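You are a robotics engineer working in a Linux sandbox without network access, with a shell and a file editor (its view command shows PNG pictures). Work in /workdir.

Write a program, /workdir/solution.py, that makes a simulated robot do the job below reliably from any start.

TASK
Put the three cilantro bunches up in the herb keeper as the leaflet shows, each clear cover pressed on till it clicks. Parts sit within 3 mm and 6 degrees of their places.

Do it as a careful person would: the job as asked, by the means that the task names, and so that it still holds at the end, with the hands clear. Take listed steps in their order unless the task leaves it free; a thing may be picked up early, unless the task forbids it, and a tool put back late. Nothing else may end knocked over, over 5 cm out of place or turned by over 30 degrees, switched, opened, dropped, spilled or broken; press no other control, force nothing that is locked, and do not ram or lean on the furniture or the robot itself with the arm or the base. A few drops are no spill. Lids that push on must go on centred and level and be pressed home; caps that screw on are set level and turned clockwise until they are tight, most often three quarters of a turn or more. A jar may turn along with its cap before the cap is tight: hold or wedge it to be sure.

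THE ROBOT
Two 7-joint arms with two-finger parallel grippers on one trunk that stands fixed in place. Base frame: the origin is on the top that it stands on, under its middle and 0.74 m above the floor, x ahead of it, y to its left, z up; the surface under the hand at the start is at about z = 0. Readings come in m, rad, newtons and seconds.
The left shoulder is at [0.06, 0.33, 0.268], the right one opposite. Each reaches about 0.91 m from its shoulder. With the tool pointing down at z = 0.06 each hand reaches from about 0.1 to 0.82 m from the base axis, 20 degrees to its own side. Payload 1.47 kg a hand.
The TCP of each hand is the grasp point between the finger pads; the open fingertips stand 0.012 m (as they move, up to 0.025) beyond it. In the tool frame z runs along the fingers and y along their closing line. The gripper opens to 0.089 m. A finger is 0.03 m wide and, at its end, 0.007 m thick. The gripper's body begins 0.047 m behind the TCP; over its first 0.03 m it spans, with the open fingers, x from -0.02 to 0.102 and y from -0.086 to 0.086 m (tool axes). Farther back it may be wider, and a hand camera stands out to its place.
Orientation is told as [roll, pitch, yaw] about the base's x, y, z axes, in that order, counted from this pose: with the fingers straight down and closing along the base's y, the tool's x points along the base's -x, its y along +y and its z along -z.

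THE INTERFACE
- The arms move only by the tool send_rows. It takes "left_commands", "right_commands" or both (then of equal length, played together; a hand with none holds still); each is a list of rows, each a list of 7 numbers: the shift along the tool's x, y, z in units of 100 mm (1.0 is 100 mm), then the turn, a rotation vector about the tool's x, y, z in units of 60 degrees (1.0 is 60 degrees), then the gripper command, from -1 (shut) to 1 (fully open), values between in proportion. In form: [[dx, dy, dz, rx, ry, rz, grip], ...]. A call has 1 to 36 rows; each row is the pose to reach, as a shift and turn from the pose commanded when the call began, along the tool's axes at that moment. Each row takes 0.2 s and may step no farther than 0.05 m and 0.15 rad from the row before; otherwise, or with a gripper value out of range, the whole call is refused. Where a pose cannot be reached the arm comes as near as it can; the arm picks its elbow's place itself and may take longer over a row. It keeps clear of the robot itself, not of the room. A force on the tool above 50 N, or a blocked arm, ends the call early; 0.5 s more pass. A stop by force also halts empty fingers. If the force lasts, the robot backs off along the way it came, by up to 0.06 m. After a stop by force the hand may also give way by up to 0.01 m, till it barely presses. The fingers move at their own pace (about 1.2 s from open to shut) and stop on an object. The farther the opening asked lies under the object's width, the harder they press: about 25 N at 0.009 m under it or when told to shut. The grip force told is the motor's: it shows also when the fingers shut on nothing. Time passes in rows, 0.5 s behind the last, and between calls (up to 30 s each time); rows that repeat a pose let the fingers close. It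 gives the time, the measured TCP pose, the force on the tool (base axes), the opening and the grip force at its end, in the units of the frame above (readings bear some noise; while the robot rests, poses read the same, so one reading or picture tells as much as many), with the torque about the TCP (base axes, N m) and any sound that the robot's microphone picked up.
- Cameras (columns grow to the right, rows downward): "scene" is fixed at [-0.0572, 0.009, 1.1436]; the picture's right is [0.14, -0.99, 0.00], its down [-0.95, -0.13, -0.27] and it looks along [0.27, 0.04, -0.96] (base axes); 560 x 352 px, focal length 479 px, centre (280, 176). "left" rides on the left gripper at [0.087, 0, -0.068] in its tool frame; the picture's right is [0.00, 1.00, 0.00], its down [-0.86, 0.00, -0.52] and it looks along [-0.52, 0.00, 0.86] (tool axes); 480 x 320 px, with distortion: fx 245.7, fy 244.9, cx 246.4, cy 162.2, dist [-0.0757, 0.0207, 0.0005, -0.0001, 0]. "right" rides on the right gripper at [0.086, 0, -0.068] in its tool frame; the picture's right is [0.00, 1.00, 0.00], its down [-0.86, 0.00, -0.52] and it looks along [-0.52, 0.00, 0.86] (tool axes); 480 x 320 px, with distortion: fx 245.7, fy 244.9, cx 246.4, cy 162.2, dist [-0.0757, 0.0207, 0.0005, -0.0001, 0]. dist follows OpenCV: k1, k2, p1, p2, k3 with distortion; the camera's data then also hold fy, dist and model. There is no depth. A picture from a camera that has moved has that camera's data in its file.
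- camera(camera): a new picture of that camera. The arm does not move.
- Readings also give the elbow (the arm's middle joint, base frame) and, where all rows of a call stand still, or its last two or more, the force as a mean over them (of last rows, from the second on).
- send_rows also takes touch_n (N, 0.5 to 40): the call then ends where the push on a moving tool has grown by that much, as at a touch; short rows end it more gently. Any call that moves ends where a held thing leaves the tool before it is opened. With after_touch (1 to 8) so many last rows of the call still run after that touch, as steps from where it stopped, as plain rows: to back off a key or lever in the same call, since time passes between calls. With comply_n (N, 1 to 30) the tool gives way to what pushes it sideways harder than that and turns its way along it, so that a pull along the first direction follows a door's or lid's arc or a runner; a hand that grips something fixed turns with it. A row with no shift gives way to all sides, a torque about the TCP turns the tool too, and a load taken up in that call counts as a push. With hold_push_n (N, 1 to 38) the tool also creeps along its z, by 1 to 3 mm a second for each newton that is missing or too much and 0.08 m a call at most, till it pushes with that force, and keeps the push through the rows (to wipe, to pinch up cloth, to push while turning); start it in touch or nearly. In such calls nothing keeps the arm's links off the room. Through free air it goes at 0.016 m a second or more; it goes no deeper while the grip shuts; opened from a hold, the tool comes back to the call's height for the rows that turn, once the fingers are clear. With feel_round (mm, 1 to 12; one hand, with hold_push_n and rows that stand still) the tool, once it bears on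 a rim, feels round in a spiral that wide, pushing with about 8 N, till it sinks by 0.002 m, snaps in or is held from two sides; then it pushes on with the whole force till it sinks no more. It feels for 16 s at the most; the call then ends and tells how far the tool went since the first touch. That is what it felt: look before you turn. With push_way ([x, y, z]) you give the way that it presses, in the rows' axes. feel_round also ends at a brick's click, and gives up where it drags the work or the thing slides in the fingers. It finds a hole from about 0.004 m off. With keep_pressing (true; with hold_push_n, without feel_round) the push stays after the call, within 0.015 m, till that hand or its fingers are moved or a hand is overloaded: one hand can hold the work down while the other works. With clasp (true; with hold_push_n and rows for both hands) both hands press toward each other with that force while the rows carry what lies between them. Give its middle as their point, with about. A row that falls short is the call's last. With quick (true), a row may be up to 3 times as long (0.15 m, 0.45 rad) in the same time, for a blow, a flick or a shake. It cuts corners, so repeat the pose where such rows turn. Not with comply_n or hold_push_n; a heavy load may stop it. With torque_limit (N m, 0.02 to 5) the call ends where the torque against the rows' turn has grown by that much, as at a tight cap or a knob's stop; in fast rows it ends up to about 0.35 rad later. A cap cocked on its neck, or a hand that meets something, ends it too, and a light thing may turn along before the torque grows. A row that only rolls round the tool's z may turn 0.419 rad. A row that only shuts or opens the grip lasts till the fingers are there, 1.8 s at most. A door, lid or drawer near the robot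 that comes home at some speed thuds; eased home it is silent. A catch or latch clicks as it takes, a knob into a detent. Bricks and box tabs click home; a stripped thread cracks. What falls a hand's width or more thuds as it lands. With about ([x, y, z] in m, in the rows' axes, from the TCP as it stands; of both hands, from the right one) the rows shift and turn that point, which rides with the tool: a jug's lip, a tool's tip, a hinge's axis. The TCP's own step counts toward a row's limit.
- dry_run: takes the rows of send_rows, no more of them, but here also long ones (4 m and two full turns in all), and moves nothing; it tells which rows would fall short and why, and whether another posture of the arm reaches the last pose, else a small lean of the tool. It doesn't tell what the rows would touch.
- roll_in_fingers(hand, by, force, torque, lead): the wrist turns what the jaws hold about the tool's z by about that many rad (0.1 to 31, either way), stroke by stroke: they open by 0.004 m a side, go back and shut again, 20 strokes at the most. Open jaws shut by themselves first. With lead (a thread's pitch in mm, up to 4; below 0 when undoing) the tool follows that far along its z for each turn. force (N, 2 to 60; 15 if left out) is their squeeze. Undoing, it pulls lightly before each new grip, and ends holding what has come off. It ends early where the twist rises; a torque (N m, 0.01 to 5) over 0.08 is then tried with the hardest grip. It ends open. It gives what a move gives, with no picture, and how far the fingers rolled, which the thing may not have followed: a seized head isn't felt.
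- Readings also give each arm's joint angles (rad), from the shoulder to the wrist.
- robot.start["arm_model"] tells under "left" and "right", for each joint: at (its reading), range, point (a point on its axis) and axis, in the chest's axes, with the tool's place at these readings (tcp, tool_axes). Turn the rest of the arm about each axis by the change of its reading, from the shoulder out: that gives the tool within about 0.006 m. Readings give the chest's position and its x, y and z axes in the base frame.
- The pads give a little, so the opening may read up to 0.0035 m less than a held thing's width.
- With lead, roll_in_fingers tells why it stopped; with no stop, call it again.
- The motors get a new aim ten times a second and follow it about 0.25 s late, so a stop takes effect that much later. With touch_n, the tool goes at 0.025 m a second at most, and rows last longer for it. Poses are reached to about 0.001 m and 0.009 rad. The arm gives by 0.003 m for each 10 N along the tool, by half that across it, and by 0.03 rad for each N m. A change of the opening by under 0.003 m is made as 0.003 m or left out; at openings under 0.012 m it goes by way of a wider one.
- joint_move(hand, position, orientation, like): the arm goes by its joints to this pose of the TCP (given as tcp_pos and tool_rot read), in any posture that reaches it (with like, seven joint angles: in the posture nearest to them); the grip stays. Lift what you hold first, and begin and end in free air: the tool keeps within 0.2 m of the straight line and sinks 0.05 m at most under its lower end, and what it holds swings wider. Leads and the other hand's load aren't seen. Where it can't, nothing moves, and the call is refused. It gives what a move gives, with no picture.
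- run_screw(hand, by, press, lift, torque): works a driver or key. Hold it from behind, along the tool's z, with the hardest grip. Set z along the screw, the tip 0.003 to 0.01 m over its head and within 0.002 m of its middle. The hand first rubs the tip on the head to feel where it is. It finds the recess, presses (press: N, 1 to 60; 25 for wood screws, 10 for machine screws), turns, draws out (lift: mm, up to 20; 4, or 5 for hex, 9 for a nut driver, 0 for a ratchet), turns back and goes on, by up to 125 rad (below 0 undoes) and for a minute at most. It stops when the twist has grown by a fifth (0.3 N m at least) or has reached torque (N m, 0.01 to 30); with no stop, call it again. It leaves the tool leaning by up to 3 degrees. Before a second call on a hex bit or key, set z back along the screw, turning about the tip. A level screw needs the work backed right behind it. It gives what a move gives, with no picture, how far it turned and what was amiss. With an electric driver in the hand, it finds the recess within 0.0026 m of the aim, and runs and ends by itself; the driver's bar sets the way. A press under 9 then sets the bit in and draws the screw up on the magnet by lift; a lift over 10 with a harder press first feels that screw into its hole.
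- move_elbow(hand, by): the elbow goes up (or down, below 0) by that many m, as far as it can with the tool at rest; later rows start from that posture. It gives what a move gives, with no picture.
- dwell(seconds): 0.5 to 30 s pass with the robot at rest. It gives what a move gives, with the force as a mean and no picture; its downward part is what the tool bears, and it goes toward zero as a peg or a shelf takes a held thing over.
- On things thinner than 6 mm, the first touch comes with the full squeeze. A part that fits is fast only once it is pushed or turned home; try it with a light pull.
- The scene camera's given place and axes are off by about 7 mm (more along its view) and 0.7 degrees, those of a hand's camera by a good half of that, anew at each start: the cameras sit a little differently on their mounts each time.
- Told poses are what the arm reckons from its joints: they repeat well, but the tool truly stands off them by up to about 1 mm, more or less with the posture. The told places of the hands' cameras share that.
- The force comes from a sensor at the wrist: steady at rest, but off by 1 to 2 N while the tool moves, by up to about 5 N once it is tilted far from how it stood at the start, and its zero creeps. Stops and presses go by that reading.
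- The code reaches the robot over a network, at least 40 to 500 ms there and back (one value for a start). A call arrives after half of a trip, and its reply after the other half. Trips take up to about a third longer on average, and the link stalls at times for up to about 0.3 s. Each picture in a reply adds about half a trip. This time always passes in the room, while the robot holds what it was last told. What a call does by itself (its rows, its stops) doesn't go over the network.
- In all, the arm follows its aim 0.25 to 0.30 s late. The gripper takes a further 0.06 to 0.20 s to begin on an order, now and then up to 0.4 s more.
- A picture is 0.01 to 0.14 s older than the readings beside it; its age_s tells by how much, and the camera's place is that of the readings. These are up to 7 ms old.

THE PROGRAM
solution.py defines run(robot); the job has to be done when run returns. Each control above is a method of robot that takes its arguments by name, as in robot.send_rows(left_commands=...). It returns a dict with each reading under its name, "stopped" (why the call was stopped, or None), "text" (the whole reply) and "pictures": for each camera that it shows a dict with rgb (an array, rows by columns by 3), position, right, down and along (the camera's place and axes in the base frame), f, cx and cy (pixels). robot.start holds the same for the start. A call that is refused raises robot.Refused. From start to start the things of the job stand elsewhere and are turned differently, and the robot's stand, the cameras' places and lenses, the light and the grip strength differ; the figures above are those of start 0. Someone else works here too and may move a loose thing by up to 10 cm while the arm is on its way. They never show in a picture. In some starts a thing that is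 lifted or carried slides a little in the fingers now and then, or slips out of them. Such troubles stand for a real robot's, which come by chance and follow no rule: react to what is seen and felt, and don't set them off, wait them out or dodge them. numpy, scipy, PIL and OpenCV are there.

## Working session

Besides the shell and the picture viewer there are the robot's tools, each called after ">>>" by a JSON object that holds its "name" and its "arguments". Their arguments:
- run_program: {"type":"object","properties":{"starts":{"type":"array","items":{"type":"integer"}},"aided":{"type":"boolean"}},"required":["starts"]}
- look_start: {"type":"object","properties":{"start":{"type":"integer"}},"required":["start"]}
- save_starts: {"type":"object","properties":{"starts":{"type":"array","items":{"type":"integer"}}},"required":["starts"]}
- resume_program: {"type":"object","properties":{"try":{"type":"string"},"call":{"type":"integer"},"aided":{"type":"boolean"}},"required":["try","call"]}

Start 0 reads:
time_s: 0.0
left_tcp_pos: [0.3225, 0.4339, 0.2798]
left_tool_rot: [0.0, 0.0, 0.003]
left_contact_force: [0.0, 0.0, 0.0]
left_torque: [0.0, 0.0, 0.0]
left_opening: 0.0888
left_grasp_force: 0.0
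left_joint angles: [-0.784, -0.726, 0.305, 2.478, 0.204, 1.37, 2.552]
left_elbow: [-0.0401, 0.208, 0.5201]
right_tcp_pos: [0.3887, 0.0462, 0.3247]
right_tool_rot: [0.0, -0.002, 0.002]
right_contact_force: [0.0, 0.0, 0.0]
right_torque: [0.0, 0.0, 0.0]
right_opening: 0.0888
right_grasp_force: 0.0
right_joint angles: [0.798, 0.068, 0.058, 1.684, -0.005, 1.389, -2.288]
right_elbow: [0.108, -0.276, 0.5569]
chest position: [0.0002, 0.0, 0.2681]
chest axes: [[1.0, 0.0, 0.0], [0.0, 1.0, 0.0], [0.0, 0.0, 1.0]]
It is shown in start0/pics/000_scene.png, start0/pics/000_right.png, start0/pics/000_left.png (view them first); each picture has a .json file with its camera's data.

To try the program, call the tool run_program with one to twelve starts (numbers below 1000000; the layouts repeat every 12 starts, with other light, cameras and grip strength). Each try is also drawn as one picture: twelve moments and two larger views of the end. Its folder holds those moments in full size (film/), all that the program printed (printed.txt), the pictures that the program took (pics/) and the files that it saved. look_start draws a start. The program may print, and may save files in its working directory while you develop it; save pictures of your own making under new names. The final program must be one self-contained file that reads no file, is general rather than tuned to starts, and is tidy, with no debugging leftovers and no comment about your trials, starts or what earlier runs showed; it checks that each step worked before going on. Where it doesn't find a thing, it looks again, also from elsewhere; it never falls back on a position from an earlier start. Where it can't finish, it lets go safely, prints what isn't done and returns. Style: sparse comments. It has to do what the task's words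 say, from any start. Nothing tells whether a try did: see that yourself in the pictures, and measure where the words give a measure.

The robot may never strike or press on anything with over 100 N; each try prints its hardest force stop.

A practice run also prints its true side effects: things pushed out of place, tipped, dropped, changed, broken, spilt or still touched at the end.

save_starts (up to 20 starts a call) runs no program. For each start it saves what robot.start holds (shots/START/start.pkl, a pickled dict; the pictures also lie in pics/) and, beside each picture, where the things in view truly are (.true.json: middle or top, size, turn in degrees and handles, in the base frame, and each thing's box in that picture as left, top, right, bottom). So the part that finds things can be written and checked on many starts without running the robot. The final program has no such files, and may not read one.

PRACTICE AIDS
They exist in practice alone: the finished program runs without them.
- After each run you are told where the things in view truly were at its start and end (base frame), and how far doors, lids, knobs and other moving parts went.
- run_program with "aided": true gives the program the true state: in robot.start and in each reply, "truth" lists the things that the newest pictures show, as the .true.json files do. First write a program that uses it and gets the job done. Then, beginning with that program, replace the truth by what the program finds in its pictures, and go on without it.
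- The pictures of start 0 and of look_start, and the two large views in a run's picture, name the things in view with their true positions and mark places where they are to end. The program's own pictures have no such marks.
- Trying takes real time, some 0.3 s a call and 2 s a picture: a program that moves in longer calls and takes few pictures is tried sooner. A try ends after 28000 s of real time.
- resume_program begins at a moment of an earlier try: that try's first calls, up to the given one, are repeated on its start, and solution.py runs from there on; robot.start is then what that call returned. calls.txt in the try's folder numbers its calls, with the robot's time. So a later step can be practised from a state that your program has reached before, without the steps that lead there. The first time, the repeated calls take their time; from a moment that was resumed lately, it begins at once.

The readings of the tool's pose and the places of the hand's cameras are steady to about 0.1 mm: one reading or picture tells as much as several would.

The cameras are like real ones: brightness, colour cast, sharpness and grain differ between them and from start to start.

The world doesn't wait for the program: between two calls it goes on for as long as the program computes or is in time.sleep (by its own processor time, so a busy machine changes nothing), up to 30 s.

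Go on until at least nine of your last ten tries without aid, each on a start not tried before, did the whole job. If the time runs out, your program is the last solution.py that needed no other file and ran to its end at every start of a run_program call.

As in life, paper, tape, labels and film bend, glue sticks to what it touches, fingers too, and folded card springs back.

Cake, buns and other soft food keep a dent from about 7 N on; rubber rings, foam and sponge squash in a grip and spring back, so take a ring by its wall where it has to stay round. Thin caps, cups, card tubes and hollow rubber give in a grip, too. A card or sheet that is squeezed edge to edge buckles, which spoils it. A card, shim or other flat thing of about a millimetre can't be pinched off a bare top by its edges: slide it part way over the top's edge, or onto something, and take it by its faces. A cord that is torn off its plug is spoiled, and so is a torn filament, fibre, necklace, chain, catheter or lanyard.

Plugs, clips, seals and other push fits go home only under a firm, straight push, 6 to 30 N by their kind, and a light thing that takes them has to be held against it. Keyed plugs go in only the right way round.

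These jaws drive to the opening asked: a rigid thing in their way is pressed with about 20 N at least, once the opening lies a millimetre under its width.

```bash
cd /workdir; ls -laR . | head -50; cat start0/pics/*.json; nproc; free -g; python3 -V; pip list 2>/dev/null
```

```text
.:
total 16
drwxr-xr-x  4 agent agent 4096 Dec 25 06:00 .
drwxr-xr-x 22 root  root  4096 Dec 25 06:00 ..
drwxr-xr-x  2 agent agent 4096 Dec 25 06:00 pics
drwxr-xr-x  3 agent agent 4096 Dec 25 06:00 start0

./pics:
total 8
drwxr-xr-x 2 agent agent 4096 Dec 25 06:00 .
drwxr-xr-x 4 agent agent 4096 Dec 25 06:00 ..

./start0:
total 12
drwxr-xr-x 3 agent agent 4096 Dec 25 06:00 .
drwxr-xr-x 4 agent agent 4096 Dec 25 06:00 ..
drwxr-xr-x 2 agent agent 4096 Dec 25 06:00 pics

./start0/pics:
total 756
drwxr-xr-x 2 agent agent   4096 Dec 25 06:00 .
drwxr-xr-x 3 agent agent   4096 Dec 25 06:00 ..
-rw-r--r-- 1 agent agent    274 Jan  1  1970 000_left.json
-rw-r--r-- 1 agent agent 244376 Jan  1  1970 000_left.png
-rw-r--r-- 1 agent agent    273 Jan  1  1970 000_right.json
-rw-r--r-- 1 agent agent 201468 Jan  1  1970 000_right.png
-rw-r--r-- 1 agent agent    198 Jan  1  1970 000_scene.json
-rw-r--r-- 1 agent agent 299664 Jan  1  1970 000_scene.png
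{"position": [0.2365, 0.4333, 0.3483], "right": [-0.0043, 1.0, 0.0006], "down": [0.8558, 0.0033, 0.5173], "along": [0.5173, 0.0027, -0.8558], "f": 245.7, "cx": 246.4, "cy": 162.2, "fy": 244.9, "dist": [-0.0757, 0.0207, 0.0005, -0.0001, 0], "model": "radial", "age_s": 0.025}{"position": [0.3017, 0.0465, 0.3918], "right": [-0.002, 1.0, 0.0008], "down": [0.8553, 0.0014, 0.5181], "along": [0.5181, 0.0017, -0.8553], "f": 245.7, "cx": 246.4, "cy": 162.2, "fy": 244.9, "dist": [-0.0757, 0.0207, 0.0005, -0.0001, 0], "model": "radial", "age_s": 0.029}{"position": [-0.0572, 0.009, 1.1436], "right": [0.1374, -0.9905, 0.0], "down": [-0.9523, -0.1321, -0.2749], "along": [0.2723, 0.0378, -0.9615], "f": 478.6, "cx": 280.0, "cy": 176.0, "age_s": 0.045}2
               total        used        free      shared  buff/cache   available
Mem:               3           0           3           0           0           3
Swap:              0           0           0
Python 3.13.15
```

View /workdir/start0/pics/000_scene.png

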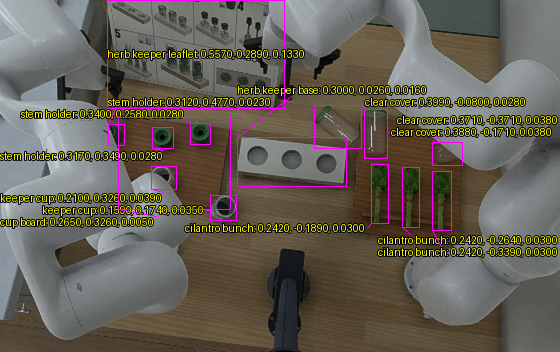

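View /workdir/start0/pics/000_right.png

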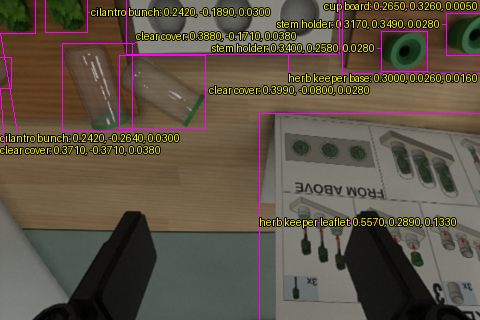

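View /workdir/start0/pics/000_left.png

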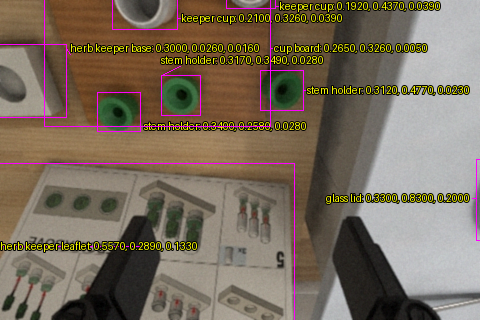

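>>> {"name": "save_starts", "arguments": {"starts": [0,1,2,3,4,5,6,7,8,9,10,11]}}

```text
shots/0: start.pkl, pics/000_scene.true.json, pics/000_right.true.json, pics/000_left.true.json
shots/1: start.pkl, pics/000_scene.true.json, pics/000_right.true.json, pics/000_left.true.json
shots/2: start.pkl, pics/000_scene.true.json, pics/000_right.true.json, pics/000_left.true.json
shots/3: start.pkl, pics/000_scene.true.json, pics/000_right.true.json, pics/000_left.true.json
shots/4: start.pkl, pics/000_scene.true.json, pics/000_right.true.json, pics/000_left.true.json
shots/5: start.pkl, pics/000_scene.true.json, pics/000_right.true.json, pics/000_left.true.json
shots/6: start.pkl, pics/000_scene.true.json, pics/000_right.true.json, pics/000_left.true.json
shots/7: start.pkl, pics/000_scene.true.json, pics/000_right.true.json, pics/000_left.true.json
shots/8: start.pkl, pics/000_scene.true.json, pics/000_right.true.json, pics/000_left.true.json
shots/9: start.pkl, pics/000_scene.true.json, pics/000_right.true.json, pics/000_left.true.json
shots/10: start.pkl, pics/000_scene.true.json, pics/000_right.true.json, pics/000_left.true.json
shots/11: start.pkl, pics/000_scene.true.json, pics/000_right.true.json, pics/000_left.true.json
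```

>>> {"name": "look_start", "arguments": {"start": 1}}

```text
time_s: 0.0
left_tcp_pos: [0.4155, 0.3352, 0.2544]
left_tool_rot: [0.002, -0.002, 0.0]
left_contact_force: [0.0, 0.0, 0.0]
left_torque: [0.0, 0.0, 0.0]
left_opening: 0.0888
left_grasp_force: 0.1
left_joint angles: [1.187, -0.787, -0.932, 2.318, -0.616, 1.4, -2.594]
left_elbow: [0.0299, 0.5181, 0.4971]
right_tcp_pos: [0.4394, -0.1441, 0.2717]
right_tool_rot: [0.0, 0.002, 0.0]
right_contact_force: [0.0, 0.0, 0.0]
right_torque: [0.0, 0.0, 0.0]
right_opening: 0.0888
right_grasp_force: 0.0
right_joint angles: [1.456, -0.305, -0.894, 2.101, -0.25, 1.246, -2.475]
right_elbow: [0.0941, -0.3909, 0.5571]
chest position: [-0.0, 0.0001, 0.268]
chest axes: [[1.0, -0.0002, 0.0], [0.0002, 1.0, 0.0], [0.0, 0.0, 1.0]]
pictures: runs/002_start1/pics/000_scene.png, runs/002_start1/pics/000_right.png, runs/002_start1/pics/000_left.png
```

```bash
cd /workdir; ls -R shots/0; for f in shots/0/pics/*.true.json; do echo $f; cat $f; echo; done; python3 -c "
import pickle
d=pickle.load(open('shots/0/start.pkl','rb'))
for k,v in d.items():
    if k=='pictures':
        for c,p in v.items(): print(c,{a:(b if a!='rgb' else b.shape) for a,b in p.items()})
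    else: print(k,v)
"; python3 -c "import cv2,scipy,numpy;print(cv2.__version__,scipy.__version__,numpy.__version__)"; python3 -c "import matplotlib" ; python3 -c "import torch"; python3 -c "import sklearn"; which gcc g++
```

```text
shots/0:
pics
start.pkl

shots/0/pics:
000_left.json
000_left.png
000_left.true.json
000_right.json
000_right.png
000_right.true.json
000_scene.json
000_scene.png
000_scene.true.json
shots/0/pics/000_left.true.json
{"time_s": 0.0, "things": [{"name": "keeper cup", "centre": [0.159, 0.174, 0.035], "size": [0.056, 0.056, 0.058], "yaw": -28.0, "tilt": 20, "foot_top_z": [-0.006, 0.075]}, {"name": "stem holder", "centre": [0.34, 0.258, 0.028], "size": [0.047, 0.047, 0.036], "yaw": 169.0, "tilt": 0, "foot_top_z": [0.01, 0.046], "box": [97, 92, 140, 131]}, {"name": "cilantro bunch", "centre": [0.242, -0.189, 0.03], "size": [0.041, 0.039, 0.144], "yaw": -90.0, "tilt": 90, "foot_top_z": [0.01, 0.049]}, {"name": "keeper cup", "centre": [0.21, 0.326, 0.039], "size": [0.056, 0.056, 0.058], "yaw": -90.0, "tilt": 0, "foot_top_z": [0.01, 0.068], "box": [112, -7, 177, 29]}, {"name": "stem holder", "centre": [0.317, 0.349, 0.028], "size": [0.047, 0.047, 0.036], "yaw": 136.0, "tilt": 0, "foot_top_z": [0.01, 0.046], "box": [161, 75, 200, 115]}, {"name": "cilantro bunch", "centre": [0.242, -0.264, 0.03], "size": [0.041, 0.039, 0.144], "yaw": -90.0, "tilt": 90, "foot_top_z": [0.01, 0.049]}, {"name": "keeper cup", "centre": [0.192, 0.437, 0.039], "size": [0.056, 0.056, 0.058], "yaw": 96.0, "tilt": 0, "foot_top_z": [0.01, 0.068], "box": [226, -8, 275, 8]}, {"name": "stem holder", "centre": [0.312, 0.477, 0.023], "size": [0.047, 0.047, 0.036], "yaw": 22.0, "tilt": 20, "foot_top_z": [-0.004, 0.051], "box": [260, 70, 303, 110]}, {"name": "cilantro bunch", "centre":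 [0.242, -0.339, 0.03], "size": [0.041, 0.039, 0.144], "yaw": -90.0, "tilt": 90, "foot_top_z": [0.01, 0.049]}, {"name": "clear cover", "centre": [0.399, -0.08, 0.028], "size": [0.056, 0.056, 0.112], "yaw": -125.0, "tilt": 90, "foot_top_z": [0.0, 0.056]}, {"name": "clear cover", "centre": [0.388, -0.171, 0.038], "size": [0.056, 0.056, 0.112], "yaw": -177.0, "tilt": 90, "foot_top_z": [0.01, 0.066]}, {"name": "clear cover", "centre": [0.371, -0.371, 0.038], "size": [0.056, 0.056, 0.112], "yaw": -159.0, "tilt": 90, "foot_top_z": [0.01, 0.066]}, {"name": "cup board", "centre": [0.265, 0.326, 0.005], "size": [0.27, 0.21, 0.01], "yaw": -90.0, "tilt": 0, "foot_top_z": [0.0, 0.01], "box": [44, -8, 270, 126]}, {"name": "herb keeper base", "centre": [0.3, 0.026, 0.016], "size": [0.26, 0.09, 0.032], "yaw": -90.0, "tilt": 0, "foot_top_z": [0.0, 0.032], "box": [-3, 44, 66, 117]}, {"name": "herb keeper leaflet", "centre": [0.557, 0.289, 0.133], "size": [0.42, 0.193, 0.265], "yaw": -96.0, "tilt": 0, "foot_top_z": [0.0, 0.265], "box": [-3, 163, 294, 333]}, {"name": "glass lid", "centre": [0.33, 0.83, 0.2], "size": [0.32, 0.257, 0.081], "yaw": -86.0, "tilt": 0, "foot_top_z": [0.16, 0.241], "handles": [[0.33, 0.83, 0.23]], "box": [476, 159, 496, 240]}]}
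shots/0/pics/000_right.true.json
{"time_s": 0.0, "things": [{"name": "keeper cup", "centre": [0.159, 0.174, 0.035], "size": [0.056, 0.056, 0.058], "yaw": -28.0, "tilt": 20, "foot_top_z": [-0.006, 0.075]}, {"name": "stem holder", "centre": [0.34, 0.258, 0.028], "size": [0.047, 0.047, 0.036], "yaw": 169.0, "tilt": 0, "foot_top_z": [0.01, 0.046], "box": [381, 31, 427, 71]}, {"name": "cilantro bunch", "centre": [0.242, -0.189, 0.03], "size": [0.041, 0.039, 0.144], "yaw": -90.0, "tilt": 90, "foot_top_z": [0.01, 0.049], "box": [45, -4, 87, 32]}, {"name": "keeper cup", "centre": [0.21, 0.326, 0.039], "size": [0.056, 0.056, 0.058], "yaw": -90.0, "tilt": 0, "foot_top_z": [0.01, 0.068]}, {"name": "stem holder", "centre": [0.317, 0.349, 0.028], "size": [0.047, 0.047, 0.036], "yaw": 136.0, "tilt": 0, "foot_top_z": [0.01, 0.046], "box": [446, 13, 494, 55]}, {"name": "cilantro bunch", "centre": [0.242, -0.264, 0.03], "size": [0.041, 0.039, 0.144], "yaw": -90.0, "tilt": 90, "foot_top_z": [0.01, 0.049], "box": [-1, -3, 35, 33]}, {"name": "keeper cup", "centre": [0.192, 0.437, 0.039], "size": [0.056, 0.056, 0.058], "yaw": 96.0, "tilt": 0, "foot_top_z": [0.01, 0.068]}, {"name": "stem holder", "centre": [0.312, 0.477, 0.023], "size": [0.047, 0.047, 0.036], "yaw": 22.0, "tilt": 20, "foot_top_z": [-0.004, 0.051]}, {"name": "cilantro bunch", "centre": [0.242, -0.339, 0.03], "size": [0.041, 0.039, 0.144], "yaw": -90.0, "tilt": 90, "foot_top_z": [0.01, 0.049]}, {"name": "clear cover", "centre": [0.399, -0.08, 0.028], "size": [0.056, 0.056, 0.112], "yaw": -125.0, "tilt": 90, "foot_top_z": [0.0, 0.056], "box": [119, 55, 205, 128]}, {"name": "clear cover", "centre": [0.388, -0.171, 0.038], "size": [0.056, 0.056, 0.112], "yaw": -177.0, "tilt": 90, "foot_top_z": [0.01, 0.066], "box": [62, 43, 132, 131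]}, {"name": "clear cover", "centre": [0.371, -0.371, 0.038], "size": [0.056, 0.056, 0.112], "yaw": -159.0, "tilt": 90, "foot_top_z": [0.01, 0.066], "box": [-2, 57, 11, 88]}, {"name": "cup board", "centre": [0.265, 0.326, 0.005], "size": [0.27, 0.21, 0.01], "yaw": -90.0, "tilt": 0, "foot_top_z": [0.0, 0.01], "box": [342, -7, 495, 73]}, {"name": "herb keeper base", "centre": [0.3, 0.026, 0.016], "size": [0.26, 0.09, 0.032], "yaw": -90.0, "tilt": 0, "foot_top_z": [0.0, 0.032], "box": [126, -7, 339, 54]}, {"name": "herb keeper leaflet", "centre": [0.557, 0.289, 0.133], "size": [0.42, 0.193, 0.265], "yaw": -96.0, "tilt": 0, "foot_top_z": [0.0, 0.265], "box": [259, 113, 496, 333]}, {"name": "glass lid", "centre": [0.33, 0.83, 0.2], "size": [0.32, 0.257, 0.081], "yaw": -86.0, "tilt": 0, "foot_top_z": [0.16, 0.241], "handles": [[0.33, 0.83, 0.23]]}]}
shots/0/pics/000_scene.true.json
{"time_s": 0.0, "things": [{"name": "keeper cup", "centre": [0.159, 0.174, 0.035], "size": [0.056, 0.056, 0.058], "yaw": -28.0, "tilt": 20, "foot_top_z": [-0.006, 0.075], "box": [210, 195, 236, 220]}, {"name": "stem holder", "centre": [0.34, 0.258, 0.028], "size": [0.047, 0.047, 0.036], "yaw": 169.0, "tilt": 0, "foot_top_z": [0.01, 0.046], "box": [190, 123, 210, 144]}, {"name": "cilantro bunch", "centre": [0.242, -0.189, 0.03], "size": [0.041, 0.039, 0.144], "yaw": -90.0, "tilt": 90, "foot_top_z": [0.01, 0.049], "box": [371, 164, 388, 223]}, {"name": "keeper cup", "centre": [0.21, 0.326, 0.039], "size": [0.056, 0.056, 0.058], "yaw": -90.0, "tilt": 0, "foot_top_z": [0.01, 0.068], "box": [151, 166, 176, 189]}, {"name": "stem holder", "centre": [0.317, 0.349, 0.028], "size": [0.047, 0.047, 0.036], "yaw": 136.0, "tilt": 0, "foot_top_z": [0.01, 0.046], "box": [152, 127, 173, 148]}, {"name": "cilantro bunch",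 "centre": [0.242, -0.264, 0.03], "size": [0.041, 0.039, 0.144], "yaw": -90.0, "tilt": 90, "foot_top_z": [0.01, 0.049], "box": [402, 167, 419, 227]}, {"name": "keeper cup", "centre": [0.192, 0.437, 0.039], "size": [0.056, 0.056, 0.058], "yaw": 96.0, "tilt": 0, "foot_top_z": [0.01, 0.068]}, {"name": "stem holder", "centre": [0.312, 0.477, 0.023], "size": [0.047, 0.047, 0.036], "yaw": 22.0, "tilt": 20, "foot_top_z": [-0.004, 0.051], "box": [108, 124, 124, 145]}, {"name": "cilantro bunch", "centre": [0.242, -0.339, 0.03], "size": [0.041, 0.039, 0.144], "yaw": -90.0, "tilt": 90, "foot_top_z": [0.01, 0.049], "box": [432, 171, 451, 230]}, {"name": "clear cover", "centre": [0.399, -0.08, 0.028], "size": [0.056, 0.056, 0.112], "yaw": -125.0, "tilt": 90, "foot_top_z": [0.0, 0.056], "box": [314, 105, 361, 148]}, {"name": "clear cover", "centre": [0.388, -0.171, 0.038], "size": [0.056, 0.056, 0.112], "yaw": -177.0, "tilt": 90, "foot_top_z": [0.01, 0.066], "box": [364, 109, 387, 158]}, {"name": "clear cover", "centre": [0.371, -0.371, 0.038], "size": [0.056, 0.056, 0.112], "yaw": -159.0, "tilt": 90, "foot_top_z": [0.01, 0.066], "box": [432, 142, 462, 165]}, {"name": "cup board", "centre": [0.265, 0.326, 0.005], "size": [0.27, 0.21, 0.01], "yaw": -90.0, "tilt": 0, "foot_top_z": [0.0, 0.01], "box": [118, 117, 230, 209]}, {"name": "herb keeper base", "centre": [0.3, 0.026, 0.016], "size": [0.26, 0.09, 0.032], "yaw": -90.0, "tilt": 0, "foot_top_z": [0.0, 0.032], "box": [237, 137, 346, 186]}, {"name": "herb keeper leaflet", "centre": [0.557, 0.289, 0.133], "size": [0.42, 0.193, 0.265], "yaw": -96.0, "tilt": 0, "foot_top_z": [0.0, 0.265], "box": [107, 0, 284, 108]}, {"name": "glass lid", "centre": [0.33, 0.83, 0.2], "size": [0.32, 0.257, 0.081], "yaw": -86.0, "tilt": 0, "foot_top_z": [0.16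, 0.241], "handles": [[0.33, 0.83, 0.23]]}]}
stopped None
text time_s: 0.0
left_tcp_pos: [0.3225, 0.4339, 0.2798]
left_tool_rot: [0.0, 0.0, 0.003]
left_contact_force: [0.0, 0.0, 0.0]
left_torque: [0.0, 0.0, 0.0]
left_opening: 0.0888
left_grasp_force: 0.0
left_joint angles: [-0.784, -0.726, 0.305, 2.478, 0.204, 1.37, 2.552]
left_elbow: [-0.0401, 0.208, 0.5201]
right_tcp_pos: [0.3887, 0.0462, 0.3247]
right_tool_rot: [0.0, -0.002, 0.002]
right_contact_force: [0.0, 0.0, 0.0]
right_torque: [0.0, 0.0, 0.0]
right_opening: 0.0888
right_grasp_force: 0.0
right_joint angles: [0.798, 0.068, 0.058, 1.684, -0.005, 1.389, -2.288]
right_elbow: [0.108, -0.276, 0.5569]
chest position: [0.0002, 0.0, 0.2681]
chest axes: [[1.0, 0.0, 0.0], [0.0, 1.0, 0.0], [0.0, 0.0, 1.0]]
time_s 0.0
left_tcp_pos [0.3225, 0.4339, 0.2798]
left_tool_rot [0.0, 0.0, 0.003]
left_contact_force [0.0, 0.0, 0.0]
left_torque [0.0, 0.0, 0.0]
left_opening 0.0888
left_grasp_force 0.0
left_joint angles [-0.784, -0.726, 0.305, 2.478, 0.204, 1.37, 2.552]
left_elbow [-0.0401, 0.208, 0.5201]
right_tcp_pos [0.3887, 0.0462, 0.3247]
right_tool_rot [0.0, -0.002, 0.002]
right_contact_force [0.0, 0.0, 0.0]
right_torque [0.0, 0.0, 0.0]
right_opening 0.0888
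right_grasp_force 0.0
right_joint angles [0.798, 0.068, 0.058, 1.684, -0.005, 1.389, -2.288]
right_elbow [0.108, -0.276, 0.5569]
chest position [0.0002, 0.0, 0.2681]
chest axes [[1.0, 0.0, 0.0], [0.0, 1.0, 0.0], [0.0, 0.0, 1.0]]
scene {'position': array([-0.0572,  0.009 ,  1.1436]), 'right': array([ 0.1374, -0.9905,  0.    ]), 'down': array([-0.9523, -0.1321, -0.2749]), 'along': array([ 0.2723,  0.0378, -0.9615]), 'f': 478.6, 'cx': 280.0, 'cy': 176.0, 'age_s': 0.045, 'rgb': (352, 560, 3)}
right {'position': array([0.3017, 0.0465, 0.3918]), 'right': array([-2.e-03,  1.e+00,  8.e-04]), 'down': array([0.8553, 0.0014, 0.5181]), 'along': array([ 0.5181,  0.0017, -0.8553]), 'f': 245.7, 'cx': 246.4, 'cy': 162.2, 'fy': 244.9, 'dist': array([-0.0757,  0.0207,  0.0005, -0.0001,  0.    ]), 'model': 'radial', 'age_s': 0.029, 'rgb': (320, 480, 3)}
left {'position': array([0.2365, 0.4333, 0.3483]), 'right': array([-4.3e-03,  1.0e+00,  6.0e-04]), 'down': array([0.8558, 0.0033, 0.5173]), 'along': array([ 0.5173,  0.0027, -0.8558]), 'f': 245.7, 'cx': 246.4, 'cy': 162.2, 'fy': 244.9, 'dist': array([-0.0757,  0.0207,  0.0005, -0.0001,  0.    ]), 'model': 'radial', 'age_s': 0.025, 'rgb': (320, 480, 3)}
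arm_model {'left': {'at': [-0.7833, -0.72588, 0.30473, 2.47819, 0.20455, 1.36956, 2.55202], 'range': [[-3.05433, 3.05433], [-2.02458, 2.05949], [-3.05433, 3.05433], [-0.05236, 3.15905], [-3.05433, 3.05433], [-1.65806, 3.10669], [-3.05433, 3.05433]], 'point': [[0.06, 0.33, 0.0], [0.06, 0.33, 0.0], [-0.0778, 0.1928, 0.2192], [-0.0401, 0.208, 0.2524], [0.2594, 0.3912, 0.2585], [0.2594, 0.3912, 0.2585], [0.3224, 0.4337, 0.1615]], 'axis': [[0.0, 0.0, -1.0], [-0.7056, 0.7086, 0.0], [0.4703, 0.4684, -0.748], [-0.5141, 0.8343, 0.1991], [-0.8123, -0.5481, 0.1995], [-0.5594, 0.8289, 0.0002], [-0.0002, -0.0003, 1.0]], 'slides': [False, False, False, False, False, False, False], 'tcp': [0.3225, 0.4338, 0.0117], 'tool_axes': [[-1.0, -0.004, -0.0002], [-0.004, 1.0, 0.0003], [0.0002, 0.0003, -1.0]]}, 'right': {'at': [0.79796, 0.06807, 0.05707, 1.68407, -0.00454, 1.38858, -2.2876], 'range': [[-3.05433, 3.05433], [-2.02458, 2.05949], [-3.05433, 3.05433], [-0.05236, 3.15905], [-3.05433, 3.05433], [-1.65806, 3.10669], [-3.05433, 3.05433]], 'point': [[0.06, -0.33, 0.0], [0.06, -0.33, 0.0], [0.0739, -0.3157, 0.2924], [0.1083, -0.2762, 0.2888], [0.3385, -0.0115, 0.3033], [0.3385, -0.0115, 0.3033], [0.3885, 0.046, 0.2064]], 'axis': [[0.0, 0.0, 1.0], [-0.716, 0.6981, 0.0], [0.0475, 0.0487, 0.9977], [-0.7546, 0.6562, 0.0039], [0.6449, 0.7427, -0.1802], [-0.7551, 0.6556, -0.0005], [0.0011, 0.0005, -1.0]], 'slides': [False, False, False, False, False, False, False], 'tcp': [0.3886, 0.046, 0.0566], 'tool_axes': [[-1.0, -0.0019, -0.0011], [-0.0019, 1.0, 0.0005], [0.0011, 0.0005, -1.0]]}}
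4.12.0 1.16.1 2.3.5Traceback (most recent call last):
  File "<string>", line 1, in <module>
    import matplotlib
ModuleNotFoundError: No module named 'matplotlib'
Traceback (most recent call last):
  File "<string>", line 1, in <module>
    import torch
ModuleNotFoundError: No module named 'torch'
Traceback (most recent call last):
  File "<string>", line 1, in <module>
    import sklearn
ModuleNotFoundError: No module named 'sklearn'
which: no gcc in (/usr/local/sbin:/usr/local/bin:/usr/sbin:/usr/bin:/sbin:/bin)
which: no g++ in (/usr/local/sbin:/usr/local/bin:/usr/sbin:/usr/bin:/sbin:/bin)
```

```bash
cd /workdir; mkdir -p v; cat > mont.py <<'E'
import sys,cv2,numpy as np
def mont(files,out,cols=3,scale=1.0):
    ims=[cv2.imread(f) if isinstance(f,str) else f for f in files]
    ims=[cv2.resize(i,None,fx=scale,fy=scale,interpolation=cv2.INTER_CUBIC) for i in ims]
    h=max(i.shape[0] for i in ims);w=max(i.shape[1] for i in ims)
    rows=(len(ims)+cols-1)//cols
    M=np.zeros((rows*h,cols*w,3),np.uint8)
    for k,i in enumerate(ims):
        M[k//cols*h:k//cols*h+i.shape[0],k%cols*w:k%cols*w+i.shape[1]]=i
    cv2.imwrite(out,M)
if __name__=='__main__':
    mont(sys.argv[4:],sys.argv[1],int(sys.argv[2]),float(sys.argv[3]))
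E
python3 mont.py v/a.png 3 1 $(for i in 0 1 2 3 4 5 6 7 8 9 10 11; do echo shots/$i/pics/000_scene.png; done); python3 mont.py v/b.png 1 3 shots/0/pics/000_scene.png
```

```text
(no output)
```

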